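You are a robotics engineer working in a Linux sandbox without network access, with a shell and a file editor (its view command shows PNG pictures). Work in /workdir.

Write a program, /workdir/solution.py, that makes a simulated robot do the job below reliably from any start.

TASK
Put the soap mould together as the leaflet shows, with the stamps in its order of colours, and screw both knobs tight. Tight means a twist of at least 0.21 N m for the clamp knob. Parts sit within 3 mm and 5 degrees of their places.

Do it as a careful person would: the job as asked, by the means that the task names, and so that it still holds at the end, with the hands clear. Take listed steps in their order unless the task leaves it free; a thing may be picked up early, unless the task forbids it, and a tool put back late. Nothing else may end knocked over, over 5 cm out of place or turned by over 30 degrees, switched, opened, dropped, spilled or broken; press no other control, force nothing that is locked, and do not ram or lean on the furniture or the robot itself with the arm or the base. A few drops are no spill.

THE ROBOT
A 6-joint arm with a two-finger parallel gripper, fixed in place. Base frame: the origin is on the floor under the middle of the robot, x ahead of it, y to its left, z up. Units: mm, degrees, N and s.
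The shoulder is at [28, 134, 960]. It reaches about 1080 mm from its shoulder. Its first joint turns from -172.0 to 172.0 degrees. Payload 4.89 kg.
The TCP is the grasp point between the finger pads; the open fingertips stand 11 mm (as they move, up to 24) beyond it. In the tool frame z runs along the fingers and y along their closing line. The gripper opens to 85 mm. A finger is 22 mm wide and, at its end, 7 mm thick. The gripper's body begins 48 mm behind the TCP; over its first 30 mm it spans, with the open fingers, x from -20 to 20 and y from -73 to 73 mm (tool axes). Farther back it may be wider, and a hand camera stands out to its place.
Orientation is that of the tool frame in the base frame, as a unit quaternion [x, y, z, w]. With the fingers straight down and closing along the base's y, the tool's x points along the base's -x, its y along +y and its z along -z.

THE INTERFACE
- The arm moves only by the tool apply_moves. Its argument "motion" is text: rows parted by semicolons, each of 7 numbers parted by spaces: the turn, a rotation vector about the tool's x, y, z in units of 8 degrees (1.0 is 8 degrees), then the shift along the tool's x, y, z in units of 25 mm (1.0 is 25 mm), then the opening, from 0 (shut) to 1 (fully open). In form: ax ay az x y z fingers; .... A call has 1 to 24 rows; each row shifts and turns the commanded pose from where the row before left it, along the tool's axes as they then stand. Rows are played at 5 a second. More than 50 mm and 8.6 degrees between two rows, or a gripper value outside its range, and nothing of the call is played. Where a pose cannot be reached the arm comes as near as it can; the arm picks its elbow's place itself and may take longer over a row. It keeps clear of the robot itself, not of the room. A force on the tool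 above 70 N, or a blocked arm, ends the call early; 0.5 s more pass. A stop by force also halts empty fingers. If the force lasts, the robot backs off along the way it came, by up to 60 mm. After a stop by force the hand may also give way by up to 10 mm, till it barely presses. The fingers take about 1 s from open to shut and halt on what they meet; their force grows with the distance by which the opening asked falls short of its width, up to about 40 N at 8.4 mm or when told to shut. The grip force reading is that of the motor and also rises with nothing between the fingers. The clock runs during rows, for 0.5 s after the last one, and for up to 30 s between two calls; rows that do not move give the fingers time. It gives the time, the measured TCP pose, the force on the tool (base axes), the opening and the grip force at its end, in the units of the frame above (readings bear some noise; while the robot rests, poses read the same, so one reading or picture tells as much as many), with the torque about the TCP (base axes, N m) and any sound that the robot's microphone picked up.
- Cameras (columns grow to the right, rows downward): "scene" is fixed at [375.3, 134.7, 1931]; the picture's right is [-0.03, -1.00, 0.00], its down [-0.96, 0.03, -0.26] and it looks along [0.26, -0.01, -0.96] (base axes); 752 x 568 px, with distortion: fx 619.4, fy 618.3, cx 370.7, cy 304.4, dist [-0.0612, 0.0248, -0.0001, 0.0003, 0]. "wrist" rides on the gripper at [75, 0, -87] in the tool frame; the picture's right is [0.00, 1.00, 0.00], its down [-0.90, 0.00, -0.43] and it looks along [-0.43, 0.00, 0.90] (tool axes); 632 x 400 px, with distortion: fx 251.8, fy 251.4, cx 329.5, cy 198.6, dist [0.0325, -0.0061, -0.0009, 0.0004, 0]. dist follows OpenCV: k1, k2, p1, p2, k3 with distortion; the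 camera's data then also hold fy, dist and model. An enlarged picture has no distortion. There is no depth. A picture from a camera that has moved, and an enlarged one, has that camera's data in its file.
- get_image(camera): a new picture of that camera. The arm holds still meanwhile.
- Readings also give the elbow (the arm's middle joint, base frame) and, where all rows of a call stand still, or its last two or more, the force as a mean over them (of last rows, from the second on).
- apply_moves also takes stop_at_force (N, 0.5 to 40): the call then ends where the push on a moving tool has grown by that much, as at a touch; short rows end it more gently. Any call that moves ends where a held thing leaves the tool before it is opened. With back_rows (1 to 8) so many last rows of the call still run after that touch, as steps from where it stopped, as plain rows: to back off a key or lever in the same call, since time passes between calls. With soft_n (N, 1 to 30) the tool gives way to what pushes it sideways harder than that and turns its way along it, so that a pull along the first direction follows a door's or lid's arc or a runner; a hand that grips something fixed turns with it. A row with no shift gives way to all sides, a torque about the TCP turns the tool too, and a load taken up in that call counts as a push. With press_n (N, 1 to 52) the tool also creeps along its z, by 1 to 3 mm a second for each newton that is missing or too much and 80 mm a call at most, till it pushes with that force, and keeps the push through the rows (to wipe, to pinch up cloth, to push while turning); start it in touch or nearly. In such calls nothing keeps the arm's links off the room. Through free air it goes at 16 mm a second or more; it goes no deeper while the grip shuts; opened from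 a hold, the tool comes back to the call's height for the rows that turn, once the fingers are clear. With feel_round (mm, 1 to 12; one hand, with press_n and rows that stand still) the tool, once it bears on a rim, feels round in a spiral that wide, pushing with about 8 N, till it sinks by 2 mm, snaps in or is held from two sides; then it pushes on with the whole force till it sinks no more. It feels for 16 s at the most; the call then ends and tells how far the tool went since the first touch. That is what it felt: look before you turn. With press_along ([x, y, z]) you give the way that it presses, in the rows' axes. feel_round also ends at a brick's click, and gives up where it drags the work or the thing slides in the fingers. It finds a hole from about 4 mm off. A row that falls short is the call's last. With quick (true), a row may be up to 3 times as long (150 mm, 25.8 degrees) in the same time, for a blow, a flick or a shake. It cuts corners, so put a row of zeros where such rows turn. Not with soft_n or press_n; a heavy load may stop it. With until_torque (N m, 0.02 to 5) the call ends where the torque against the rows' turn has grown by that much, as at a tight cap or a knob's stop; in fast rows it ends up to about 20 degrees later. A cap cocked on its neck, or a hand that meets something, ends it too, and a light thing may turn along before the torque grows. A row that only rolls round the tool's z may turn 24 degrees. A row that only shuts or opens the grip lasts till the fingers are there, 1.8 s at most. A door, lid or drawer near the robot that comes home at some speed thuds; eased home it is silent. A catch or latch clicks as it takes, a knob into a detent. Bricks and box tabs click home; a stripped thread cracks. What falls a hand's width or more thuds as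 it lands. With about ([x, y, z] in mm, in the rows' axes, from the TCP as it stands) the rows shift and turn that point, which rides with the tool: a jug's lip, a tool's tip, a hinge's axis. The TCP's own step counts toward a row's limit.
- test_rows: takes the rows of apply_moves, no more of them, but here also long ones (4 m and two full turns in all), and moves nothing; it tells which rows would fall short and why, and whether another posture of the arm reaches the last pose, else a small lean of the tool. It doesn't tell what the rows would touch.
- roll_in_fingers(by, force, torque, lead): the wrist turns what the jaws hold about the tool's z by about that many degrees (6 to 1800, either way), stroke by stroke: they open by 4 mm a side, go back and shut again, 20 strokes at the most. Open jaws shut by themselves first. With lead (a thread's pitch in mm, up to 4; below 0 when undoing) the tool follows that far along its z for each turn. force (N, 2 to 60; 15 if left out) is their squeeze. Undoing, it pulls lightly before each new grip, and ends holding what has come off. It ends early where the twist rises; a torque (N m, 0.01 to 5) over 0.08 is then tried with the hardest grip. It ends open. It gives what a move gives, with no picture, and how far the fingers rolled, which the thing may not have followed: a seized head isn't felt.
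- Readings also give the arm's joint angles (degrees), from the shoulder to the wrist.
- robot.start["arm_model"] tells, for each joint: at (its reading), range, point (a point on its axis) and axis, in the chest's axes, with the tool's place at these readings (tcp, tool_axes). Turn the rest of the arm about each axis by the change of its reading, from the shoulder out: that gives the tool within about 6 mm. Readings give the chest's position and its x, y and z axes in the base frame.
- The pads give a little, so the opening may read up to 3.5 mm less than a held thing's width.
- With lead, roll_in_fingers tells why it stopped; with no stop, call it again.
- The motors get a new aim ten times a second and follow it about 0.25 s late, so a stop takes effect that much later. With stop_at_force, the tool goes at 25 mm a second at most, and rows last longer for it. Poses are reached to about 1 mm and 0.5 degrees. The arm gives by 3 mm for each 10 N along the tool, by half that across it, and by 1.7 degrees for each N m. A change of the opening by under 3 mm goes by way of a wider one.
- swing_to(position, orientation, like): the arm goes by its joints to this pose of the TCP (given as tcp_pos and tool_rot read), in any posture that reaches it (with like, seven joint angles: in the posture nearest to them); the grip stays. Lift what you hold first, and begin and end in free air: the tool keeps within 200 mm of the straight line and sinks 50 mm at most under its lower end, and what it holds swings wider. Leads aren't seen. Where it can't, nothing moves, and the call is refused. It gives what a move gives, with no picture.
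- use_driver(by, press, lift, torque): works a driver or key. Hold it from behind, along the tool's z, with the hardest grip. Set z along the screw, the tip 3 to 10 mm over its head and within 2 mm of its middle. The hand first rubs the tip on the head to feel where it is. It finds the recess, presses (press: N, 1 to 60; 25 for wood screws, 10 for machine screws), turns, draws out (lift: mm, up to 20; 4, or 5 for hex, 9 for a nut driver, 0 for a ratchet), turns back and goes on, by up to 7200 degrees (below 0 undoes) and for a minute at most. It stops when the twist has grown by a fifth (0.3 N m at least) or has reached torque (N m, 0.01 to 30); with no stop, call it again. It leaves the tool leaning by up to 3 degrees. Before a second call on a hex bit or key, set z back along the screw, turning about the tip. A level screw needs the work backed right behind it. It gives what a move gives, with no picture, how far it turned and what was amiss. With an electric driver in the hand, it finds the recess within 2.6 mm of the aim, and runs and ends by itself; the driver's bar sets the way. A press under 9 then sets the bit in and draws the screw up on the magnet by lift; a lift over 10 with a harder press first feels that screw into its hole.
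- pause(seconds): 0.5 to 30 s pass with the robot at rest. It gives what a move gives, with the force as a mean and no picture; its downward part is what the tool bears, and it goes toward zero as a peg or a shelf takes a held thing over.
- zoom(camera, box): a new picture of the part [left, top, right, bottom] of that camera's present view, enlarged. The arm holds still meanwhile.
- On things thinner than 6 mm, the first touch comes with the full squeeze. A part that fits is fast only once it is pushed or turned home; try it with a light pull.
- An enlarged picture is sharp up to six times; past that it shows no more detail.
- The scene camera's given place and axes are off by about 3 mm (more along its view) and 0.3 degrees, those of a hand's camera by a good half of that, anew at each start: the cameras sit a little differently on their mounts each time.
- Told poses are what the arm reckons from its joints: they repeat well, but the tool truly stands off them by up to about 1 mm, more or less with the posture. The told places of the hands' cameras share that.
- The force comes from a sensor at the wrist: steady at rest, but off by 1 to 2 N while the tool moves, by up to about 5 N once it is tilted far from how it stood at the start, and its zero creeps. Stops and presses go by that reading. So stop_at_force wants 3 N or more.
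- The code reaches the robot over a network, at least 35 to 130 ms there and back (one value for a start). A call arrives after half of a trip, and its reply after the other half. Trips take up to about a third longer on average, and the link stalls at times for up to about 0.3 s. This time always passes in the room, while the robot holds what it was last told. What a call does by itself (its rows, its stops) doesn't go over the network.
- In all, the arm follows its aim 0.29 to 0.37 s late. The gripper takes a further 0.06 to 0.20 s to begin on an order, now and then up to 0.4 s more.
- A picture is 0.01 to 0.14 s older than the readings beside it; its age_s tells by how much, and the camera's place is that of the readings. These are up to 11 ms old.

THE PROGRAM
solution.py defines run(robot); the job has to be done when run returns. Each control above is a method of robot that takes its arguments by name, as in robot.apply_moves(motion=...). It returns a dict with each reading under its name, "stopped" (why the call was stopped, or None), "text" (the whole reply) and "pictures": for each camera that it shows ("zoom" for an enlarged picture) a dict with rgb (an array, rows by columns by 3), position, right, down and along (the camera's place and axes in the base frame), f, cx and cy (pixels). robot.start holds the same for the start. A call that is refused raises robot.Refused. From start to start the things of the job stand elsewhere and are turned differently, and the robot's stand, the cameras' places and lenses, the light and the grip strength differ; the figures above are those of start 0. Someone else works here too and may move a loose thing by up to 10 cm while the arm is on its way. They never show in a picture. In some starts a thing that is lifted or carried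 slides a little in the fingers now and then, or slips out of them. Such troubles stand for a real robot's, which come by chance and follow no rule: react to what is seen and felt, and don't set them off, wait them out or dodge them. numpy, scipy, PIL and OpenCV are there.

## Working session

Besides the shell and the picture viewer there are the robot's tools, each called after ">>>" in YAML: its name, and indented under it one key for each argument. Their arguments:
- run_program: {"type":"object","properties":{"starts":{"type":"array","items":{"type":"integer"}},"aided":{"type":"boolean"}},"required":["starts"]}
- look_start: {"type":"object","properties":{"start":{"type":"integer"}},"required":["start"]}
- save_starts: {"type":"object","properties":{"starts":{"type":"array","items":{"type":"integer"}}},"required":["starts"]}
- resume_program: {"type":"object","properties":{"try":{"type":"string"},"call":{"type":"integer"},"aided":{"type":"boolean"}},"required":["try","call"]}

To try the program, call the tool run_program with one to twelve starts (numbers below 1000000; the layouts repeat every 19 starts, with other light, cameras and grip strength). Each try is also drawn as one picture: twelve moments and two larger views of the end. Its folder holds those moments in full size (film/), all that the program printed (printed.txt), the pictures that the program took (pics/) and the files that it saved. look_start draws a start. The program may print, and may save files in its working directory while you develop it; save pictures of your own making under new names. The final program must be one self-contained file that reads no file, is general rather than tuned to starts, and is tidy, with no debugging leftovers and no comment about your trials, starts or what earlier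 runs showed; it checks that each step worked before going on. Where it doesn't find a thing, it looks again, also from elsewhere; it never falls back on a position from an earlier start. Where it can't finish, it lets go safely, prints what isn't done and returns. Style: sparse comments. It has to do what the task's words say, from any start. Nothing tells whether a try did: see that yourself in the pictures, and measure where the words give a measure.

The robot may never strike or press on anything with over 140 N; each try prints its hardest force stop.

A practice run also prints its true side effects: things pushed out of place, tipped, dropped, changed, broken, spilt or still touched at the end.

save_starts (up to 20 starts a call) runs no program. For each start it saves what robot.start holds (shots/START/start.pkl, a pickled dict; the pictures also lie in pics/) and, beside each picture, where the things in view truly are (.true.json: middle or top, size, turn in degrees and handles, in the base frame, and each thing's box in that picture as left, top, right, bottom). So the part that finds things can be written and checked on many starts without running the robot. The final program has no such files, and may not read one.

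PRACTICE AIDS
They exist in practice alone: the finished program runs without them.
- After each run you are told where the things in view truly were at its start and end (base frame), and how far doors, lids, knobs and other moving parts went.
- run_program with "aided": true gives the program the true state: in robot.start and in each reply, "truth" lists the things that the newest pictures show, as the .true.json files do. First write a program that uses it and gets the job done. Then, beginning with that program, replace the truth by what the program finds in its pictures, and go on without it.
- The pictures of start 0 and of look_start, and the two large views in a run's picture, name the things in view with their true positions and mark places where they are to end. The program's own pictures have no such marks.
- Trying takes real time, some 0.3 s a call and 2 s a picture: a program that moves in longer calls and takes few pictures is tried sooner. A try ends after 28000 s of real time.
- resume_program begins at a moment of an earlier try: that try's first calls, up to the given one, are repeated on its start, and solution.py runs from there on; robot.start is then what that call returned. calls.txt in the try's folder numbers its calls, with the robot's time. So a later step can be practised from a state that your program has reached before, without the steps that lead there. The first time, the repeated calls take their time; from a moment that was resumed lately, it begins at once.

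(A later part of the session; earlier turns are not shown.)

```bash
cd /workdir; cat src/g_plan.py
```

```text
# ---------------------------------------------------------------- grips and moves

APPROACH = 32.0
DEPTHS = {SIDE: 18, END: 16, LONG: 16, SHORT: 16, KNOB: 15}
ASIDE = {END: 27, LONG: 28, SHORT: 16}  # off the middle, to keep clear of the studs and the crossings


class Grip:
    """hold is the part's pose in the tool's frame; play is how much wider than the part the fingers open.

    A fitting grip may put the part in its place. For a shallow one the fingertips feel their way down to the mat.
    """

    def __init__(self, hold, width, play, cost=0.0, fitting=True, shallow=False):
        self.hold, self.width, self.play = hold, width, play
        self.cost, self.fitting, self.shallow = cost, fitting, shallow


@functools.lru_cache(None)
def grips_of(shape):
    aside = ASIDE.get(shape, 0)
    steepest = 0 if shape is KNOB else 30 if shape.disc else 15
    ways = [(Y, sign * Z, DEPTHS.get(shape, 9.5)) for sign in (-1, 1)]
    offsets = [0]
    if not shape.disc:
        ways += [(Z, sign * Y, 11 if shape.thin else min(shape.size[1] - 1.8, 16)) for sign in (-1, 1)]
        ways += [(-closing, entry, depth) for closing, entry, depth in ways]
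        offsets = {0} | {sign * (aside + more) for sign in (-1, 1) for more in (0, 18, 36)}
    grips = []
    for (closing, entry, depth), offset, pitch, share in itertools.product(
            ways, offsets, (0, 14, -14, 28, -28, 37, -37, 45, -45, 53, -53), (1, 0.8)):
        width, thickness = np.abs([closing, entry]) @ shape.size
        fitting = bool(entry[2] < 0 and abs(pitch) <= steepest)
        depth = share * (depth + 7 * (abs(pitch) > 20 and thickness > 30))
        lean = np.radians(pitch)
        tool = (pose(np.array([np.cross(closing, entry), closing, entry]).T, 0)
                @ shift(offset + 11 * np.cos(lean) * np.clip(pitch / 45, -1, 1), 0, depth - thickness / 2 - 11 * abs(np.sin(lean)))
                @ turn(Y, pitch) @ shift(z=-tip_length(width)))
        cost = abs(pitch) / 10 + 6 * (1 - share) + abs(abs(offset) - aside * fitting) / (4 if shape is SHORT else 12)
        cost += (offset > 0) * (2 if shape is SHORT else 0.3)
        for play, dearer in ((14, 0), (7, 2.5)):
            if all((shape.solid.distance(carry(tool, points)) - radii).min() > 2
                   for points, radii in hand_balls(round(width + play))[1:]):
                grips.append(Grip(inv(tool), width, play, cost + dearer, fitting))
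        rim = shape.size[1] - (MAT - TABLE) * (not shape.thin)
        if closing[2] and pitch == 0 and share == 1 and rim > 2 and (shape.thin or offset == 0):
            grips.append(Grip(inv(tool @ shift(z=rim - depth)), width, 7, cost + 15, False, True))
    return sorted(grips, key=lambda grip: grip.cost)


def tipped(place, seat, x, y, z, roll, pitch):
    """A board's pose at its slot's mouth, shifted and tipped over its leading corner by shares of the full angles."""
    corner = place.shape.size * (0.5, 0.5, -0.5)
    tip = turn(Y, pitch * place.tipping[1]) @ turn(X, -roll * place.tipping[0])
    return seat @ shift(x, y, z + place.mouth) @ about(corner, tip)


class Move:
    """Take the part as it lies at start with this grip, and leave it at end."""

    def __init__(self, cost, start, grip, end, final):
        self.cost, self.start, self.grip, self.end, self.final = cost, start, grip, end, final


class Planner:
    """Finds a way to take a part to its place, putting it down in between where one grip will not do."""

    def __init__(self, bench, part, place):
        self.bench, self.part, self.shape, self.place = bench, part, part.shape, place
        self.obstacles = Obstacles(bench.solids(part))
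        self.seat = functools.lru_cache(None)(self.best_seat)
        self.skews = (0,)  # leans of the pads against a part that is too far off for a square grip

    def crowding(self, T, grip):
        """The cost of taking or leaving the part at T with this grip."""
        tool, opening = T @ inv(grip.hold), grip.width + grip.play
        if tool[2, 2] > -0.5 or not all(map(self.bench.arm.reaches, (tool, raised(tool, 50), tool @ shift(z=-50)))):
            return np.inf
        if min(self.bench.room(tool, self.obstacles, width) for width in (opening, grip.width)) < 1.2 - 3 * grip.shallow:
            return np.inf
        least = min(self.bench.room(tool @ shift(z=-back), self.obstacles, opening) for back in (8, 20, APPROACH))
        if least < 1.2:
            return np.inf
        return 0.6 * max(0, 8 - least) + (self.bench.arm.posture(tool)[0] / 130) ** 2 + angle(tool[:3, 2], -Z) / 40

    def best_start(self, T, grip):
        if self.shape.disc and self.shape is not KNOB and abs(T[2, 2]) < 0.99:
            T = T @ turn(Z, bearing(T[2, :2]))
        pads = carry(inv(grip.hold), 12 * Z)
        skews = self.skews if T is self.part.T else (0,)
        starts = [(abs(skew) / 3, T @ twin @ about(pads, turn(X, skew))) for twin in self.shape.twins for skew in skews]
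        return min(((cost + self.crowding(start, grip), start) for cost, start in starts), key=lambda pair: pair[0])

    def best_seat(self, grip):
        place, found = self.place, [(np.inf, None)]
        for twin in self.shape.twins:
            seat = self.bench.mould @ place.T @ twin
            cost = self.crowding(seat, Grip(grip.hold, grip.width, min(grip.play, 10)))
            above = [raised(seat, place.mouth + 40)] + ([tipped(place, seat, -2, -2, -2, 1, 1)] if place.tipping else [])
            if cost < np.inf and all(self.bench.room(T @ inv(grip.hold), self.obstacles, grip.width) > 1.5 for T in above):
                found.append((cost, seat))
        return min(found, key=lambda pair: pair[0])

    def direct(self, T):
        best = Move(np.inf, None, None, None, True)
        for grip in grips_of(self.shape):
            if grip.cost > best.cost - 0.5:
                break
            if grip.fitting:
                cost, start = self.best_start(T, grip)
                if grip.cost + cost < best.cost and grip.cost + cost + self.seat(grip)[0] < best.cost:
                    best = Move(grip.cost + cost + self.seat(grip)[0], start, grip, self.seat(grip)[1], True)
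        return best

    def spots(self):
        """Free spots on the mat and the table, the roomiest and handiest first."""
        bench = self.bench
        grid = np.array([(x, y, 0) for x in range(-200, 200, 30) for y in range(-580, 600, 30)], float)
        grid[:, 2] = [floor_at(point) for point in grid]
        points = carry(bench.frame, grid)
        room = np.min([solid.distance(points) for solid in self.obstacles.solids[2:]], axis=0)
        reach = np.linalg.norm((points - bench.arm.origin)[:, :2], axis=1)
        merit = np.minimum(room, 130) - 0.2 * np.abs(reach - 660) - 0.05 * np.linalg.norm(points - self.part.T[:3, 3], axis=1)
        spots = []
        for index in np.argsort(-merit):
            if room[index] > 30 and all(np.linalg.norm(points[index] - old) > 70 for old in spots):
                spots.append(points[index])
        return spots[:10]

    def rests(self, stances):
        """Poses with the part at rest in one of these stances. A thin board stands only in the rack."""
        return self.rack_rests(stances) if self.shape.thin else self.free_rests(stances)

    def free_rests(self, stances):
        skin, others = self.shape.solid.skin(12), Obstacles(self.obstacles.solids[2:])
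        corners = Solid(np.eye(4), self.shape.size / 2 + 8).skin(400)
        for spot, yaw, stance in itertools.product(self.spots, range(0, 360, 45), stances):
            T = shift(*spot) @ turn(Z, yaw) @ shift(z=np.abs(stance[2, :3]) @ self.shape.size / 2) @ stance
            around = self.bench.local(carry(T, corners))
            if (len(set(map(floor_at, around))) == 1 and around[:, 0].min() > TABLE_X[0] + 12
                    and others.room(carry(T, skin)) > 15):
                yield T

    def rack_rests(self, stances):
        skin = self.shape.solid.skin(8)
        others = Obstacles([BASE.solid.moved(self.bench.frame)] + self.obstacles.solids[len(self.bench.fixed):])
        for stance, (y, slot), yaw in itertools.product(stances, RACK_SLOTS.items(), (0, 180)):
            up = upward(stance)
            for x in RACK_X if up == 0 else [np.mean(RACK_X)]:
                height = MAT + RACK_HEIGHT * (up == 1) + self.shape.size[up] / 2
                T = self.bench.frame @ shift(x, y, height) @ turn(Z, yaw) @ stance
                if (up == 1 or slot < 6) and others.room(carry(T, skin)) > 8:
                    yield T

    def parking(self, grip):
        """Where to put down a part that is held in this way."""
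        stances = [np.eye(4), turn(X, 90), turn(X, -90), turn(X, 180), turn(Y, 90), turn(Y, -90)]
        for rests, stance in itertools.product((self.rests, self.free_rests), stances):
            if (stance @ inv(grip.hold))[2, 2] < -0.5:
                for T in rests([stance]):
                    if self.crowding(T, grip) < np.inf:
                        return T
        raise Trouble("there is nowhere to put the %s down" % self.shape.name)

    def staged(self, T, stages, choices=8):
        """The best first move of a way that leads through these stages, each a list of stances."""
        if not stages:
            return self.direct(T) if self.place else Move(0, None, None, None, True)
        start = functools.lru_cache(None)(lambda grip: self.best_start(T, grip))
        found, dead_ends = [], 0
        for rest in self.rests(stages[0]):
            for grip in grips_of(self.shape):
                if (rest @ inv(grip.hold))[2, 2] < -0.5 and start(grip)[0] < np.inf and self.crowding(rest, grip) < np.inf:
                    cost = grip.cost + start(grip)[0] + self.crowding(rest, grip) + self.staged(rest, stages[1:], 1).cost
                    if cost < np.inf:
                        found.append(Move(cost, start(grip)[1], grip, rest, False))
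                    dead_ends += cost == np.inf
                    break
            if len(found) >= choices or dead_ends >= 2 * choices:
                break
        return min(found + [Move(np.inf, None, None, None, False)], key=lambda move: move.cost)

    def next_move(self):
        """None if there is no way. Without a place, the move only takes the part out of the way."""
        T, up = self.part.T, upward(self.part.T)
        upright, on_end = [np.eye(4)], [turn(Y, 90), turn(Y, -90)]
        as_it_is = [turn(X, 90 * np.sign(T[2, 1]) if up == 1 else 180)]
        if max((T @ twin)[2, 2] for twin in self.shape.twins) > 0.6:
            ways = [[], [upright]]
        elif up == 0 or self.shape.disc and up == 1:
            ways = [[upright]]
        else:
            ways = [[on_end, upright], [as_it_is, on_end, upright]]
        ways = ways if self.place else [ways[-1][:1]]
        for self.skews, stages in [((0,), stages) for stages in ways] + [((-18, -10, 10, 18), ways[-1])]:
            move = self.staged(T, stages)
            if move.cost < np.inf:
                return move
        return None
```

```bash
cd /workdir; cat src/h_job.py
```

```text
# ---------------------------------------------------------------- looking

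class Scout:
    """Takes the camera round the bench and keeps the bench's list of parts true."""
    STATIONS = ((-170, 0), (-170, 380), (40, 380), (40, 0), (40, -380), (-170, -380))

    def __init__(self, arm, eye, bench):
        self.arm, self.eye, self.bench = arm, eye, bench
        self.white = self.order = None

    def aim_camera(self, place, heading, pitch):
        """Takes the camera to a place in the mould's frame, or as near to it as there is room."""
        bench = self.bench
        obstacles = Obstacles(bench.solids())
        place, home = carry(bench.frame, place), np.array([520, bench.frame[1, 3], place[2] + bench.frame[2, 3]])
        for share in np.linspace(0, 1, 31):
            T = downward((0, 0, 0), heading + bearing(bench.frame[:3, 0]), pitch - 45 * share * (pitch > 0))
            T = shift(*(place + share * (home - place) - carry(T, CAMERA[:3, 3]))) @ T
            if bench.room(T, obstacles, self.arm.opening) > 22:
                return bench.go(T)
        raise Trouble("there is no clear place to look from")

    def panoramas(self, spots, height):
        stations = []
        for x, y in spots:
            self.aim_camera((x, y, height), 180, 10)
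            stations.append(self.eye.panorama())
        return stations

    def find_mould(self):
        for place in ((580, 220, 1200), (680, 220, 1150), (500, 50, 1150), (500, 400, 1150)):
            self.bench.go(downward(place, 180, 5))
            T = find_base(self.eye.panorama())
            if T is not None:
                return self.bench.set_mould(T)
        raise Trouble("the base is not to be seen")

    def calibrate(self, views):
        """Views of the base from several sides give both its pose and the camera's seat on the hand."""
        slack = (5, 5, 3, 0.3, 0.3, 2)
        T, _ = fit(BASE, self.bench.mould, views[:2], (), slack, 5, (3, 2, 1))
        T, backing = fit(BASE, T, views, (), slack, 0, (4, 3, 2, 1.2, 0.7, 0.5, 0.5), self.eye)
        if backing < 0.6:
            raise Trouble("the base does not look as it should")
        self.bench.set_mould(T)

    def read_leaflet(self):
        frame = self.bench.frame
        for place in ((-90, 0, 400), (-130, -80, 380), (-130, 80, 380), (-40, 0, 430)):
            self.aim_camera(place, 180, -28)
            room = [(x, y, z) for x, z in ((120, TABLE), (370, 240)) for y in (-300, 300)]
            T = find_leaflet(self.eye.shoot(carry(frame, room), 1)[0], frame)
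            if T is not None:
                self.bench.set_leaflet(T)
                plan = read_plan(self.eye.shoot(carry(T, [(x, y, 0) for x in (0, 210) for y in (-50, -150)]), 1)[0], T)
                if plan:
                    self.white, self.order = plan
                    return
        raise Trouble("the leaflet cannot be read")

    def first_look(self):
        self.find_mould()
        views = []
        for place, heading, pitch in (((-110, 0, 290), 180, 0), ((-40, 110, 250), 115, 0), ((-60, 0, 230), 180, 12),
                                      ((-40, -110, 250), 255, 0), ((-190, 0, 260), 180, -12)):
            self.aim_camera(place, heading, pitch)
            views += self.eye.shoot(carry(self.bench.mould, BASE.edges[:, :3]), 2.2)
        self.calibrate(views)
        self.read_leaflet()
        stations = self.panoramas(self.STATIONS, 450)
        self.calibrate(views + sum(stations, []))
        take_stock(stations, self.bench, (-290, 330), (-665, 665), self.white, (MAT, TABLE))
        self.search()

    def search(self, around=None):
        """Looks for missing parts, first round a point if one is given, then all over the table."""
        bench, heights = self.bench, (MAT, TABLE, 0, 12, WALL_TOP)
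        if around is not None and any(map(bench.missing, KIT)):
            x, y, _ = bench.local(around)
            stations = self.panoramas(((x - 60, y - 100), (x - 150, y), (x - 60, y + 100)), 340)
            take_stock(stations, bench, (max(x - 260, -330), x + 260), (y - 270, y + 270), self.white, heights)
        if any(map(bench.missing, KIT)):
            stations = self.panoramas(np.add(self.STATIONS, np.random.uniform(-50, 50, 2)), 430)
            take_stock(stations, bench, (-330, 400), (-665, 665), self.white, heights)

    def sighting(self, part, views=None):
        """The part in the given views, or from where the hand is."""
        if views is None:
            views = self.eye.shoot(part.solid.skin(25), 2)
        return Sighting(part.shape, views, self.bench.solids(part), self.white)

    def inspect(self, part):
        """Measures a part from close by. If it is no longer there, it is searched for."""
        bench, shape, views = self.bench, part.shape, []
        lower = 25 if upward(part.T) == 0 else 0
        for lean, around in ((30 + lower, 35), (14 + lower, -60)):
            bench.go(bench.vantage(part.T[:3, 3], 190 + shape.size[0] / 4, lean, around))
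            views += self.sighting(part).views
        T, sureness = self.sighting(part, views).recognise(part.T, 4)
        if sureness < 0.66:
            bench.forget(part)
            raise Trouble("a %s is not where it was" % shape.name)
        part.T = T

    def measure_hold(self):
        """Sees how the held part sits in the fingers. False if that is not to be made out."""
        bench, part = self.bench, self.bench.held
        part.T = self.arm.T @ bench.hold
        skin = part.solid.skin(25)
        sighting = self.sighting(part, self.eye.shoot(np.vstack([skin, skin - 6 * Z]), 2))
        if not sighting.views:
            return False
        hold, sureness = sighting.held(bench.hold)
        if sureness > 0.6:
            bench.hold = hold
        return sureness > 0.6


# ---------------------------------------------------------------- handling

# Steps of a board's leading corner at the slot's mouth: shares of the start's offsets along and across, more
# millimetres along and across, height, and shares of the roll and pitch.
TIP_IN = ((1, 1, 0, 0, 6, 1, 1), (1, 1, 0, 0, 1, 1, 1), (1, 1, 0, 0, -2, 1, 1), (1, 1, 0, 0, -2.5, 1, 1),
          (0, 1, 0, 0, -2.5, 1, 1), (0, 1, 1, 0, -2.5, 1, 1), (0, 1, 1, 0, -2.5, 1, 0.5), (0, 1, 1, 0, -2.5, 1, 0),
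          (0, 1, 1, 0, -3, 1, 0), (0, 0, 1, 0, -3.5, 1, 0), (0, 0, 1, 1.2, -3.5, 1, 0), (0, 0, 1, 1.2, -3.5, 1, 0),
          (0, 0, 1, 1.2, -3.5, 0.66, 0), (0, 0, 1, 1.2, -3.5, 0.33, 0), (0, 0, 1, 1.2, -3.5, 0, 0),
          (0, 0, 1, 1, -4, -0.1, 0), (0, 0, 0, 0, -5, 0, 0), (0, 0, 0, 0, -7, 0, 0), (0, 0, 0, 0, -7, 0, 0))
THREAD_PITCH, THREAD_START, TIGHT = 1.25, 9.0, 0.35


class Hand:
    """Picks parts up, puts them down and fits them."""

    def __init__(self, robot, arm, bench, scout):
        self.robot, self.arm, self.bench, self.scout = robot, arm, bench, scout
        self.grip = None

    def holding(self):
        return self.grip.width - min(4.5, 0.6 * self.grip.width) < self.arm.width < self.grip.width + 2.5

    def check_hold(self):
        if not self.holding():
            raise Trouble("the %s has left the fingers" % self.bench.held.shape.name)

    def pick(self, part, move):
        arm, bench, grip = self.arm, self.bench, move.grip
        if abs(arm.width - grip.width - grip.play) > 1.5:
            arm.set_fingers(grip.width + grip.play)
        tool = move.start @ inv(grip.hold)
        bench.go(tool @ shift(z=-APPROACH))
        T, sureness = self.scout.sighting(part).fit(part.T, np.r_[0.3 + 1.2 * (np.abs(part.T[2, :3]) < 0.7), 0.3, 0.3, 0.5])
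        if sureness < 0.6 or apart(T, part.T)[0] > 3:
            raise Trouble("a %s is not where it was" % part.shape.name)
        tool, part.T = T @ inv(part.T) @ tool, T
        arm.settle(tool @ shift(z=4 - APPROACH), 0.5)
        before = arm.still()
        arm.move(tool @ shift(z=2.5 * grip.shallow), stride=4 if grip.shallow else 45, stop_at_force=8, rest=2)
        push = (before - arm.force) @ tool[:3, 2]
        if gap(arm.T, tool)[2] > 2.5:
            raise Trouble("the fingers met something beside the %s" % part.shape.name)
        if push > 2:
            arm.aim = arm.T
            arm.move(arm.T @ shift(z=-0.2 * push - 0.6))
        arm.set_fingers(0)
        arm.still()
        self.grip = grip
        if not self.holding():
            raise Trouble("the fingers did not close on the %s" % part.shape.name)
        offset = gap(tool, arm.T)
        bench.held, bench.hold = part, shift(-offset[0], 0, -offset[2]) @ grip.hold
        lift = 25 + bench.mould[2, 3] + WALL_TOP * (np.abs(bench.local(T[:3, 3])[:2]) < BASE.size[:2] / 2).all() - T[2, 3]
        if not arm.move(raised(arm.aim, 12), raised(arm.aim, np.clip(lift, 25, 50)), stride=12, rest=1):
            raise Trouble("the %s did not come up" % part.shape.name)
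        self.check_hold()
        self.scout.measure_hold()

    def present(self, T, height):
        """Takes the held part to some height over T. True if it is seen how it then sits in the fingers."""
        self.bench.go(raised(T, height) @ inv(self.bench.hold))
        self.check_hold()
        return self.scout.measure_hold()

    def let_go(self):
        arm, bench = self.arm, self.bench
        arm.aim = arm.T
        bench.held.T = arm.T @ bench.hold
        bench.held = None
        arm.set_fingers(self.grip.width + min(self.grip.play, 10))
        arm.move(arm.aim @ shift(z=-APPROACH - 10), stride=14, rest=1)

    def set_down(self, T):
        arm, bench = self.arm, self.bench
        slotted = bench.held.shape.thin and upward(T) != 1
        self.present(T, 25 + RACK_HEIGHT * slotted)
        tool = T @ inv(bench.hold)
        arm.settle(raised(tool, 12 + RACK_HEIGHT * slotted), 0.25 if slotted else 1)
        if slotted:
            self.push_home(tool)
        else:
            arm.move(raised(tool, -2), stride=2.5, stop_at_force=5, rest=2)
            self.check_hold()
        self.let_go()

    def push_home(self, tool):
        """Lowers the held part, wiggling it where it catches. True if the tool gets down to this pose's height."""
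        arm = self.arm
        for radius in (1.8, 2.8, None):
            arm.move(pose(tool[:3, :3], (*arm.aim[:2, 3], tool[2, 3] - 2.5)), stride=4, stop_at_force=10, rest=2)
            self.check_hold()
            height = arm.T[2, 3] - tool[2, 3]
            if height < 1.8 or not radius:
                return height < 1.8
            middle = raised(tool, height - 2.5)
            circles = zip(np.linspace(0.8, radius, 18), np.arange(18) * np.pi / 3)
            arm.play([shift(r * np.cos(a), r * np.sin(a)) @ middle for r, a in circles] + [middle])

    def tip_in(self, place, seat):
        """Feeds the held board into its slots corner first. False if it is left riding on their rims."""
        arm, hold = self.arm, self.bench.hold
        along, across = place.tipping[2:]
        arm.travel(tipped(place, seat, -along, -across, 12, 1, 1) @ inv(hold), rest=2)
        before = arm.force
        arm.play([tipped(place, seat, x - a * along, y - b * across, z, roll, pitch) @ inv(hold)
                  for a, b, x, y, z, roll, pitch in TIP_IN])
        self.check_hold()
        if place.shape is SIDE:
            return True
        self.scout.measure_hold()
        if np.any(np.array(apart(hold, self.bench.hold)) > (2.5, 1.5)):
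            raise Trouble("the %s has caught and turned in the fingers" % place.shape.name)
        self.bench.hold = hold
        return (arm.force - before)[2] < 10

    def insert(self, place, seat):
        arm, bench, shape = self.arm, self.bench, place.shape
        for attempt in range(3):
            aim = shift(*np.random.uniform(-0.7, 0.7, 2) * (attempt > 0)) @ seat
            if not self.present(aim, place.mouth + (14 if shape.disc else 24)):
                raise Trouble("the %s does not sit in the fingers as it should" % shape.name)
            tool = aim @ inv(bench.hold)
            if bench.room(tool, Obstacles(bench.solids()), self.grip.width + 4) < -2:
                raise Trouble("the %s has slid too far in the fingers" % shape.name)
            if shape is KNOB:
                level = swing(tool[:3, 2], -Z) @ tool
                tool = shift(*(aim[:3, 3] + THREAD_START * Z - (level @ bench.hold)[:3, 3])) @ level
            if not place.tipping:
                arm.settle(raised(tool, place.mouth + 4 - THREAD_START * (shape is KNOB)))
            if (not place.tipping or self.tip_in(place, aim)) and self.push_home(tool):
                return self.screw(seat) if shape is KNOB else self.let_go()
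            arm.aim = arm.T
            arm.move(raised(arm.T, 4), raised(arm.T, place.mouth + 14 - arm.T[2, 3] + tool[2, 3]), stride=10)
        raise Trouble("the %s does not go in" % shape.name)

    def screw(self, seat):
        """Turns the held knob down its stud until the twist says that it is tight."""
        arm, bench = self.arm, self.bench
        knob, stopped = bench.held, None
        for _ in range(6):
            stopped = arm.read(self.robot.roll_in_fingers(by=900, force=25, torque=TIGHT, lead=THREAD_PITCH))["stopped"]
            if stopped:
                break
        knob.tight = "twist" in (stopped or "")
        self.let_go()
        knob.T = pose(seat[:3, :3], (*seat[:2, 3], knob.T[2, 3]))

    def recover(self):
        """Leaves the hand empty and clear after some trouble."""
        arm, bench = self.arm, self.bench
        arm.aim = arm.T
        arm.still()
        if bench.held and not self.holding():
            bench.held.T = arm.T @ bench.hold
            bench.forget(bench.held)
            bench.held = None
        if bench.held:
            rise = bench.mould[2, 3] + STUD_TOP + 10 - carry(arm.T @ bench.hold, bench.held.shape.solid.skin(400))[:, 2].min()
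            arm.move(raised(arm.T, np.clip(rise, 0, 70)), stride=12, stop_at_force=25)
            self.set_down(Planner(bench, bench.held, None).parking(Grip(bench.hold, self.grip.width, 7, shallow=True)))
        else:
            if arm.opening == 0:
                arm.set_fingers(arm.width + 12)
            if bench.room(arm.T, Obstacles(bench.solids()), arm.width) < 25:
                arm.move(arm.T @ shift(z=-APPROACH), stride=14, stop_at_force=15)


# ---------------------------------------------------------------- the job

class Job:
    def __init__(self, robot):
        self.arm = Arm(robot)
        self.bench = Bench(self.arm)
        self.scout = Scout(self.arm, Eye(robot, self.arm), self.bench)
        self.hand = Hand(robot, self.arm, self.bench, self.scout)
        self.left, self.last = None, None

    def seated(self, part, place):
        seat = self.bench.mould @ place.T
        if part.shape.disc:
            off, tilt = np.linalg.norm(part.T[:3, 3] - seat[:3, 3]), angle(part.T[:3, 2], seat[:3, 2])
        else:
            off, tilt = min((apart(part.T @ twin, seat) for twin in part.shape.twins), key=lambda pair: pair[1])
        return off < 2.4 and tilt < 4 and (part.tight or part.shape is not KNOB)

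    def choose(self, place):
        bench = self.bench
        if any(part.shape is place.shape for part in bench.gone) and bench.missing(place.shape):
            self.scout.search([part for part in bench.gone if part.shape is place.shape][-1].T[:3, 3])
        elif bench.missing(place.shape):
            self.scout.search()
        loose = [part for part in bench.parts if part.shape is place.shape and not part.fitted]
        if not loose:
            raise Trouble("no %s is to be seen" % place.shape.name)

        def rank(part):
            distance = np.linalg.norm(bench.local(part.T[:3, 3]) - place.T[:3, 3])
            return distance > 20, part.failures, part is not self.last, upward(part.T) != 2, distance

        return min(loose, key=rank)

    def make_room(self, part, place):
        """Puts aside the loose part that lies nearest to this one or to its place."""
        bench = self.bench
        points = np.vstack([part.solid.skin(10), place.shape.solid.moved(bench.mould @ place.T).skin(10)])
        others = [other for other in bench.parts if other is not part and not other.fitted]
        for other in sorted(others, key=lambda other: other.solid.distance(points).min()):
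            if other.solid.distance(points).min() < 50:
                self.scout.inspect(other)
                move = Planner(bench, other, None).next_move()
                if move:
                    self.hand.pick(other, move)
                    return self.hand.set_down(move.end)

    def advance(self, place):
        """One grip toward filling the place. True once a part is seen to sit there."""
        scout, hand = self.scout, self.hand
        part = self.last = self.choose(place)
        part.failures += 1
        self.arm.opening = place.shape.size[1] + 14
        scout.inspect(part)
        if not self.seated(part, place):
            move = Planner(self.bench, part, place).next_move()
            if not move:
                if part.failures > 1:
                    self.make_room(part, place)
                raise Trouble("there is no room to grip a %s" % place.shape.name)
            hand.pick(part, move)
            if not move.final:
                hand.set_down(move.end)
                part.failures -= 1
                return False
            hand.insert(place, move.end)
            part.T, sureness = scout.sighting(part).fit(part.T, (1.2, 1.2, 1.2, 1.5, 1.5, 1.5))
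            if sureness < 0.7 or not self.seated(part, place):
                return False
        part.T, part.fitted = self.bench.mould @ place.T, True
        return True

    def fill(self, place):
        troubled = False
        for _ in range(16):
            try:
                if troubled:
                    self.hand.recover()
                troubled = False
                if self.advance(place):
                    return
            except Trouble as trouble:
                print("%s; trying again" % trouble)
                troubled = True
        raise Trouble("the %s could not be fitted" % place.shape.name)

    def assemble(self):
        self.scout.first_look()
        self.left = places(self.scout.order)
        while self.left:
            self.fill(self.left[0])
            self.left.pop(0)

    def stand_clear(self):
        if self.bench.held:
            self.hand.recover()
        self.arm.opening = FULL_OPEN if self.bench.room(self.arm.T, Obstacles(self.bench.solids()), FULL_OPEN) > 5 else self.arm.opening
        self.bench.go(downward((450, 230, 1090), 180))


def run(robot):
    job = Job(robot)
    for stage in (job.assemble, job.stand_clear):
        try:
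            stage()
        except (Trouble, robot.Refused) as trouble:
            print("Stopped: %s." % trouble)
    if job.left == []:
        print("The mould is together and both knobs are tight.")
    else:
        print("Not done: %s." % ("all parts" if job.left is None else ", ".join(place.shape.name for place in job.left)))
```

```bash
cd /workdir; cat dev/log.py dev/fast.py dev/lg.sh dev/pushes.py dev/sg.py dev/build.py dev/ed.py; ls runs/022_start62
```

```text
import pickle, os, time as _t, traceback
np.set_printoptions(precision=1, suppress=True, linewidth=200)
_S = {'n': 0, 'calls': 0}
def _log(*a):
    with open('log.txt', 'a') as f: print('%4d %6.1f' % (_S['calls'], _S['job'].arm.reply['clock']), *a, file=f)
def _p6(T):
    L = inv(_S['job'].bench.frame) @ T
    return np.r_[L[:3, 3], Rotation.from_matrix(L[:3, :3]).as_euler('xyz', degrees=True)]
def _keep(tag, sg, T0, T):
    _S['n'] += 1; eye = _S['job'].scout.eye
    d = dict(tag=tag, shape=sg.shape.name, T0=T0, T=T, white=sg.white, error=eye.error, bias=eye.bias, solids=[(s.T, s.half, s.disc) for s in sg.solids],
             views=[dict(rgb=cv2.imencode('.jpg', v.rgb, [1, 97, cv2.IMWRITE_JPEG_SAMPLING_FACTOR, cv2.IMWRITE_JPEG_SAMPLING_FACTOR_444])[1], told=v.told, f=v.f, centre=v.centre, opening=v.opening) for v in sg.views])
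    with open('sights.pkl', 'ab') as f: pickle.dump(d, f)
    return _S['n'] - 1
def _wrap(cls, name, after):
    old = getattr(cls, name)
    def new(self, *a, **k):
        r = old(self, *a, **k); after(self, r, *a, **k); return r
    setattr(cls, name, new)
import sys as _sys
def _fit_after(sg, r, T, *a, **k):
    who = _sys._getframe(2).f_code.co_name
    if who in ('pick', 'measure_hold', 'advance', 'check_place'): _log('  %s#%d' % (who, _keep(who, sg, T, r[0])), gap(T, r[0]), '%.2f' % r[1])
def _rec_after(sg, r, T, *a):
    who = _sys._getframe(2).f_code.co_name
    if who == 'inspect': _log('  inspect#%d' % _keep(who, sg, T, r[0]), sg.shape.name, _p6(r[0]), gap(T, r[0])[:3], '%.2f' % r[1])
    elif _S['job'].left: _log('  stock#%d' % _keep(who, sg, T, r[0]), sg.shape.name, _p6(r[0]), '%.2f' % r[1])
_wrap(Sighting, 'fit', _fit_after); _wrap(Sighting, 'recognise', _rec_after)
def _held_after(sg, r, hold):
    tool = sg.views[0].tool; D = r[0] @ inv(hold); d = np.r_[r[0][:3, 3] - hold[:3, 3], gap(np.eye(4), D)[3:]]
    _log('  hold#%d' % _keep('hold', sg, tool @ hold, tool @ r[0]), d, '%.2f' % r[1], 'w', _S['job'].arm.width, 'SLID' * bool(np.abs(d).max() > 1.8))
_wrap(Sighting, 'held', _held_after)
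def _move_after(pl, m):
    if m is None: return _log('  plan none')
    _log('  plan', 'final' if m.final else 'stage', 'c%.1f' % m.cost, 'play', m.grip.play, 'tool', _p6(m.start @ inv(m.grip.hold)), '->', _p6(m.end @ inv(m.grip.hold)))
_wrap(Planner, 'next_move', _move_after)
_wrap(Hand, 'tip_in', lambda h, r, *a: _log('  tip', r, 'F', h.arm.force, 'M', np.round(h.arm.reply['moment'], 2).tolist()))
_wrap(Hand, 'push_home', lambda h, r, tool: _log('  push', r, (h.arm.T - tool)[:3, 3], 'F', h.arm.force, 'w', h.arm.width))
def _cal_after(s, r, v): _log('cal', s.bench.mould[:3, 3], np.round(gap(s.bench.frame, s.bench.mould)[3:], 2).tolist(), round(bearing(s.bench.mould[:3, 0]), 2), np.round(gap(np.eye(4), s.eye.error), 2).tolist())
_wrap(Scout, 'calibrate', _cal_after)
def _state():
    job = _S['job']; b = job.bench; e = job.scout.eye
    d = dict(mould=b.mould, leaflet=(b.leaflet.T, b.leaflet.half), parts=[(p.shape.name, p.T, p.fitted, p.tight) for p in b.parts], eye=(e.lens, e.size, e.error, e.bias, e.biases),
             white=job.scout.white, order=job.scout.order, done=20 - len(job.left), opening=job.arm.opening, aim=job.arm.aim, origin=job.arm.origin)
    pickle.dump(d, open('state%02d.pkl' % d['done'], 'wb'))
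_fill = Job.fill
def _fill2(job, place):
    _state(); _log('PLACE', 20 - len(job.left), place.shape.name); _fill(job, place)
Job.fill = _fill2
_init = Trouble.__init__
def _tr(self, *a): _init(self, *a); _log('TROUBLE', *a)
Trouble.__init__ = _tr
class _Robot:
    def __init__(s, r): s.r = r; s.start = r.start; s.Refused = r.Refused
    def __getattr__(s, name):
        def call(**k):
            r = getattr(s.r, name)(**k); _S['calls'] += 1
            odd = {q: v for q, v in r.items() if v and ('sound' in q or 'hear' in q or q == 'stopped' or 'reach' in q)}
            f = np.linalg.norm(r.get('contact_force', [0]))
            if odd or f > 15: _log('    ', name, odd, 'F', r.get('contact_force'), 'w', r.get('gripper_width'), r.get('gripper_force'), 'z', r.get('tcp_pos', [0, 0, 0])[2], *([r['text'].replace('\n', ' ')[-150:]] if name == 'roll_in_fingers' and odd else []))
            return r
        return call
_jinit = Job.__init__
def _ji(job, robot):
    if RESUME:
        d = pickle.load(open(RESUME, 'rb')); robot.start = dict(robot.start); robot.start['pictures'] = {'wrist': d['eye'][0]}
        robot.start['arm_model'] = {'point': [d['origin'] - robot.start['chest position']]}
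    _jinit(job, robot); _S['job'] = job
    if RESUME:
        SH = {s.name: s for s in KIT}; b = job.bench; e = job.scout.eye
        b.leaflet = Solid(*d['leaflet']); b.set_mould(d['mould']); e.lens, e.size, e.error, e.bias, e.biases = d['eye']
        for n, T, fitted, tight in d['parts']: p = Part(SH[n], T); p.fitted, p.tight = fitted, tight; b.parts.append(p)
        job.scout.white, job.scout.order, job.arm.opening, job.arm.aim = d['white'], d['order'], d['opening'], d['aim']
        Scout.first_look = lambda s: None
        globals()['places'] = lambda order, old=places: [old(order)[i] for i in (ONLY or range(d['done'], 20))]
Job.__init__ = _ji
RESUME = ONLY = None
_run = run
def run(robot):
    try: _run(_Robot(robot))
    except Exception: traceback.print_exc(limit=-4); _log(traceback.format_exc())
def _screw(self, seat):
    knob = self.bench.held
    self.arm.read(self.robot.roll_in_fingers(by=90, force=25, torque=TIGHT, lead=THREAD_PITCH))
    self.let_go(); knob.T = pose(seat[:3, :3], (*seat[:2, 3], knob.T[2, 3])); knob.tight = True
Hand.screw = _screw
_seated = Job.seated
Job.seated = lambda job, part, place: part.tight and np.hypot(*(part.T - job.bench.mould @ place.T)[:2, 3]) < 2.4 if part.shape is KNOB else _seated(job, part, place)
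#!/bin/bash
# usage: lg.sh RUN [from-pattern] [to-pattern]
sed -n "/${2:-.}/,${3:+/$3/}${3:-$}p" /dev/null 2>/dev/null
f=$(ls -d /workdir/runs/$1* | head -1)/log.txt
awk -v a="${2:-.}" -v b="${3:-NEVERMATCH}" '$0~a{p=1} p&&$0~b{exit} p' $f | sed 's/{.stopped.: "stopped in row \([0-9]*\): the force on the tool changed[^}]*}/row\1/; s/  */ /g' | cut -c1-${W:-190}
import sys,re,glob
for f in sorted(glob.glob('/workdir/runs/%s*/log.txt'%sys.argv[1])):
    out=[]; place=None; last=0; stops=[]
    for l in open(f):
        w=l.split()
        if len(w)<3 or not w[0].isdigit(): continue
        if w[2]=='PLACE': place=w[3]
        if w[2].startswith('hold#') or w[2]=='tip': last=int(w[0]); stops=[]
        if w[2]=='apply_moves' and 'force on the tool' in l: stops.append(float(w[-1]))
        if w[2]=='push':
            v=[float(x) for x in re.findall(r'-?\d+\.\d*',l[l.index('['):])]
            n=int(w[0])-last
            out.append('%s:%.1f/%d%s'%(place,v[2],round(v[5]),'' if not stops else str(stops)))
    print(f.split('/')[-2][4:],' '.join(o for o in out if int(o.split(':')[0])>=int(sys.argv[2]) and int(o.split(':')[0])<=int(sys.argv[3])))
from ld import *
SH={s.name:s for s in KIT}
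def sights(run):
    out=[]
    with open(glob.glob('/workdir/runs/%s*/sights.pkl'%run)[0],'rb') as f:
        while True:
            try: out.append(pickle.load(f))
            except EOFError: return out
def sighting(d):
    eye=FakeEye(d.get('bias')); eye.error=d['error']
    return Sighting(SH[d['shape']],[mkview(v,eye) for v in d['views']],[Solid(*s) for s in d['solids']],d['white'])
def show(run,ns,name='s',cols=2,k=1,marks=True):
    S=sights(run); ims=[]
    for n in ns:
        d=S[n]; sg=sighting(d)
        for v in sg.views:
            im=draw(v,[(sg.shape,d['T'])] if marks else [],sg.solids,k); cv2.putText(im,'#%d %s'%(n,d['tag']),(5,15),0,.5,(255,0,0)); ims.append(im)
    vw.sheet(ims,name,cols)
if __name__=='__main__':
    show(sys.argv[1],[int(a) for a in sys.argv[2].split(',')],cols=int(sys.argv[3]) if len(sys.argv)>3 else 2,marks=len(sys.argv)<5)
import sys,glob
src=''.join(open(f).read() for f in sorted(glob.glob('/workdir/src/*.py')))
open('/workdir/dev/lib.py','w').write(src)
for h in sys.argv[1:]: src+='\n\n'+open('/workdir/dev/'+h+'.py').read()
open('/workdir/solution.py','w').write(src.rstrip()+'\n')
compile(src,'solution','exec')
def sub(f,a,b,n=1):
    f='/workdir/'+f; s=open(f).read(); assert s.count(a)>=1,(f,a); open(f,'w').write(s.replace(a,b) if n==0 else s.replace(a,b,n))
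def cut(f,a,b,new):
    "replace from the start of a up to (not including) b"
    f='/workdir/'+f; s=open(f).read(); i=s.index(a); j=s.index(b,i+1) if b else len(s); open(f,'w').write(s[:i]+new+s[j:])
calls.txt
film
film.png
log.txt
pics
printed.txt
sights.pkl
solution.py
state00.pkl
state01.pkl
state02.pkl
state03.pkl
state04.pkl
state05.pkl
state06.pkl
state07.pkl
state08.pkl
state09.pkl
```

```bash
cd /workdir; W=190 dev/lg.sh 022_start62 "PLACE 9" | head -120
```

```text
 313 420.4 PLACE 9 mould side
 319 427.7 inspect#52 mould side [-263.2 44.4 -21. -89.9 0.1 -90.1] [ 0.3 -0.1 -0. ] 0.96
 319 427.7 plan stage c29.6 play 7 tool [-263.3 44.4 4. -179.9 0.1 -90.1] -> [-200. 80. 13. 180. 0. -90.]
 323 452.7 pick#53 [ 0. 0.1 0.1 0. 0. -0. ] 0.92
 328 458.7 apply_moves {} F [-4.3, -0.3, 17.0] w 0.0 32.0 z 776.0
 329 460.8 apply_moves {} F [-4.0, -0.4, 16.9] w 0.0 32.0 z 776.0
 329 461.9 TROUBLE the fingers did not close on the mould side
 330 461.9 apply_moves {} F [-4.2, -0.4, 16.9] w 0.0 32.1 z 776.0
 338 472.1 inspect#54 mould side [-264. 44.3 -17.9 104.4 0.1 -90. ] [ 0.1 -3.3 -0.8] 0.64
 338 472.1 TROUBLE a mould side is not where it was
 354 480.6 stock#55 mould side [-272.4 44.6 -20.7 90.2 -0. 89.8] 0.95
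 354 480.6 stock#56 mould side [-271.6 18.6 -22.8 -85.6 0.3 -90.2] 0.82
 354 480.6 stock#57 mould side [-271.6 7.9 -22.9 -85.4 0.3 -90.2] 0.80
 354 480.6 stock#58 mould side [-271.4 81.5 -22.7 -94.6 0.1 89.8] 0.81
 360 493.8 inspect#59 mould side [-272.3 44.6 -20.7 90.4 0. 89.8] [-0.1 -0. 0.1] 0.95
 360 493.8 plan stage c29.1 play 7 tool [-272.1 44.6 4.3 179.6 -0. -90.2] -> [-200. 80. 13. -180. 0. -90.]
 364 503.4 pick#60 [-0. -0. -0.2 -0.1 0. 0.2] 0.98
 376 518.9 hold#61 [-0.4 -0.1 -0.1 -0. 0.4 -0.2] 0.96 w 44.9 
 379 521.5 hold#62 [-0.2 0.2 0.3 0.1 -0.3 0.2] 0.96 w 44.9 
 384 527.6 apply_moves row8 F [-0.4, 0.0, 0.6] w 44.9 41.2 z 778.4
 392 537.8 inspect#63 mould side [-200.5 80.6 -12.2 90. 0. -90.3] [ 0.4 -0.7 -0. ] 0.94
 392 537.8 plan stage c13.6 play 14 tool [-200.5 74.5 7.8 -180. 37. -90.3] -> [-200. 100. 142.7 180. -53. -90. ]
 396 546.2 pick#64 [-0.6 0. 0.1 0. 0. -0.1] 0.70
 404 555.7 hold#65 [-1. 0.1 0. 0. -0.3 0.1] 0.97 w 44.9 
 409 561.3 hold#66 [-0. -0.1 0. 0. 0. 0. ] 0.98 w 44.9 
 411 563.3 apply_moves row7 F [-0.7, 0.7, -1.8] w 44.9 40.9 z 910.2
 413 566.5 apply_moves {'heard': 'thud'} F [-0.2, 0.4, -2.7] w 55.6 0.1 z 935.2
 419 579.6 inspect#67 mould side [-197.4 79.5 137.7 -95.1 -89.3 94. ] [ 1.3 -0.5 -2.6] 0.29
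 419 579.6 TROUBLE a mould side is not where it was
 435 587.3 stock#68 mould side [-108.3 13.5 16.4 6.8 2.1 -88.9] 0.52
 435 587.3 stock#69 mould side [-112.2 11.6 23. 130.9 1.8 89.2] 0.50
 435 587.3 stock#70 mould side [-200.3 -95.1 -11.8 90.2 0. -90. ] 0.93
 435 587.3 stock#71 mould side [-95.5 23.4 1.7 0.5 -0.1 -88.2] 0.49
 441 599.4 inspect#72 mould side [-200.2 -95.2 -12.1 90.3 0.1 -90. ] [ 0.1 -0.3 -0.1] 0.95
 441 599.4 plan stage c13.4 play 14 tool [-200.3 -101.3 7.9 179.7 -37.1 90.2] -> [ -50. -530. 133.7 180. 53. 90. ]
 446 611.1 pick#73 [ 0.3 0.1 0. -0.1 -0. 0. ] 0.97
 455 620.8 hold#74 [ 0.2 0.1 0. 0.1 0. -0. ] 0.97 w 44.9 
 459 626.5 hold#75 [-0.1 -0.2 0.1 -0. 0.1 0.1] 0.97 w 44.9 
 461 628.8 apply_moves row8 F [-0.8, 0.1, -1.8] w 44.9 40.6 z 900.9
 468 644.2 inspect#76 mould side [ -53.7 -553.2 130.2 6.5 88.4 7.4] [-1.4 -3.2 -3.5] 0.27
 468 644.2 TROUBLE a mould side is not where it was
 484 652.3 stock#77 mould side [-240.4 -483.1 41.5 -84.5 3.4 90.8] 0.38
 484 652.3 stock#78 mould side [ -81.3 -456.5 17. 176.6 -0.5 -180. ] 0.46
 484 652.3 stock#79 mould side [-263.9 -495.6 -4.6 0.1 -0.1 90. ] 0.42
 484 652.3 stock#80 mould side [-114.1 -456.8 -3.4 0.5 -4.4 0.7] 0.34
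 514 675.4 stock#81 mould side [ -87.6 -1.7 2.1 -176.2 -0.4 90.2] 0.63
 514 675.4 stock#82 mould side [-87.7 -26.3 1.9 -4.4 0.3 -89.9] 0.60
 514 675.4 stock#83 mould side [-69.2 -1.7 2.8 -12.1 0. 90. ] 0.54
 514 675.4 stock#84 mould side [ 96.7 24.7 -24.4 89.1 0.4 -89.9] 0.24
 520 701.8 inspect#85 mould side [ -87. -4.7 -0.1 -171.4 0.4 89.9] [-3.1 0.8 2.1] 0.48
 520 701.8 TROUBLE a mould side is not where it was
 536 709.0 stock#86 mould side [-98.3 3.5 19.8 178.1 -0.2 90.1] 0.61
 536 709.0 stock#87 mould side [ -84.3 -5.9 -2.4 -176.5 -0.3 90.1] 0.56
 536 709.0 stock#88 mould side [ -98.3 18.4 19.9 -178. 0.1 -89.9] 0.60
 536 709.0 stock#89 mould side [-90.6 11.2 22.1 -5.8 0.1 -89.9] 0.59
 542 720.6 inspect#90 mould side [-95.8 0.2 20.1 177.8 -0.7 90.3] [-3.2 2.5 -0.2] 0.54
 542 720.6 TROUBLE a mould side is not where it was
 558 728.3 stock#91 mould side [-91.8 -1. 22.5 -2. 0.2 -89.9] 0.57
 558 728.3 stock#92 mould side [-98.9 12.6 13.7 0.2 0.2 -89.9] 0.59
 558 728.3 stock#93 mould side [ -86.3 3.3 1.1 -174.6 1.7 89.6] 0.57
 558 728.3 stock#94 mould side [-95.5 -4.9 2.9 -4.2 -0.1 90. ] 0.53
 564 739.0 inspect#95 mould side [-95.8 -2.6 22.2 1.5 -0.4 -90.1] [ 1.6 -4. -0.4] 0.54
 564 739.0 TROUBLE a mould side is not where it was
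 580 746.8 stock#96 mould side [-99. 10.6 21.5 178.2 -0.9 90.1] 0.61
 580 746.8 stock#97 mould side [-95.4 5.1 4. -3.2 -0.5 90.2] 0.54
 580 746.8 stock#98 mould side [-107.7 -3. 58.9 -178.8 -0.2 90.1] 0.48
 580 746.8 stock#99 mould side [-91.2 -1.7 21.9 -3.1 0.1 -90. ] 0.57
 586 757.1 inspect#100 mould side [-97.4 9.3 22.4 179.9 -0.7 90.3] [-1.3 1.7 -0.9] 0.55
 586 757.1 TROUBLE a mould side is not where it was
 602 764.7 stock#101 mould side [-86.9 -4.1 2.9 174.1 0.4 -89.8] 0.52
 602 764.7 stock#102 mould side [-91.8 3.4 21.9 -2.1 0.5 -89.8] 0.59
 602 764.7 stock#103 mould side [-94.8 -3.6 4.6 -6.8 0.1 90. ] 0.57
 602 764.7 stock#104 mould side [-108.9 -0.1 58.5 -179.9 -0.3 90.1] 0.47
 608 775.2 inspect#105 mould side [-88.6 -2.8 5.7 169.1 0.1 -89.9] [-1.3 2. -2.6] 0.52
 608 775.2 TROUBLE a mould side is not where it was
 624 782.3 stock#106 mould side [-98.1 18.2 19.2 1.7 -0.1 -90. ] 0.62
 624 782.3 stock#107 mould side [-91.4 6. 22.5 3.4 -0. 90.1] 0.59
 624 782.3 stock#108 mould side [-95.2 4.4 4.5 177.2 -0.8 90.3] 0.55
 624 782.3 stock#109 mould side [-99.1 -1.1 26.6 177.5 -1.8 90.3] 0.59
 630 793.2 inspect#110 mould side [-96.4 21.9 21.9 2.1 0. -90. ] [-3.6 1.8 2.7] 0.57
 630 793.2 TROUBLE a mould side is not where it was
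 646 800.9 stock#111 mould side [-91.9 0.8 21.9 1.2 -0.2 90.1] 0.55
 646 800.9 stock#112 mould side [-108.9 -1. 59.3 -179.7 -0.8 90.3] 0.45
 646 800.9 stock#113 mould side [-95.5 12.9 4.4 177. -0. 90. ] 0.58
 646 800.9 stock#114 mould side [-98.5 -3.9 2.9 -1. -0.4 88.1] 0.44
 652 810.9 inspect#115 mould side [-94.5 12.7 4.7 172.8 -0.1 90.1] [-0.3 1.1 -0.2] 0.50
 652 810.9 TROUBLE a mould side is not where it was
 668 818.2 stock#116 mould side [-94.9 6.3 3. 176.7 -0.2 90.1] 0.52
 668 818.2 stock#117 mould side [-100.5 2.9 24.3 179.3 0.4 90. ] 0.60
 668 818.2 stock#118 mould side [-108.7 -2.5 59.7 -179.2 -0.7 90.2] 0.49
 668 818.2 stock#119 mould side [-91.9 3.4 22.1 1.6 0. 90. ] 0.57
 698 840.0 stock#120 mould side [-85.6 -25.5 1.9 -4. -0.4 -90. ] 0.56
 698 840.0 stock#121 mould side [-106.1 5.2 60.1 -3.5 -0.8 90.1] 0.54
 698 840.0 stock#122 mould side [-88.5 19.5 21.3 -0. 0.4 -89.8] 0.53
 698 840.0 stock#123 mould side [-99.7 11.1 62.3 0.5 0.1 90.1] 0.49
 704 870.5 inspect#124 mould side [-85.4 -26. -2.9 -7.1 1. -89.7] [ 0.5 0.5 -4.8] 0.45
 704 870.5 TROUBLE a mould side is not where it was
 720 877.8 stock#125 mould side [-89.7 -4.9 21.1 173. 0.1 -89.9] 0.64
 720 877.8 stock#126 mould side [-102.4 -10.7 54.5 177.1 -2.4 90.4] 0.57
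 720 877.8 stock#127 mould side [-98.7 -8.4 26.8 177.5 -1.8 90.3] 0.58
 720 877.8 stock#128 mould side [-59.9 -4.2 45.7 -82.9 -1.1 -90.2] 0.60
 726 889.3 inspect#129 mould side [-89.8 -4.9 20. 173.1 -0.2 -90. ] [-0.1 -0. 1.2] 0.52
 726 889.3 TROUBLE a mould side is not where it was
 726 889.3 TROUBLE the mould side could not be fitted
```

```bash
cd /workdir; ./py dev/sg.py 022_start62 53,54,66,67,75,76 4; python -c "
from PIL import Image; print(Image.open('v/s.png').size)"
```

```text
(2528, 1980)
```

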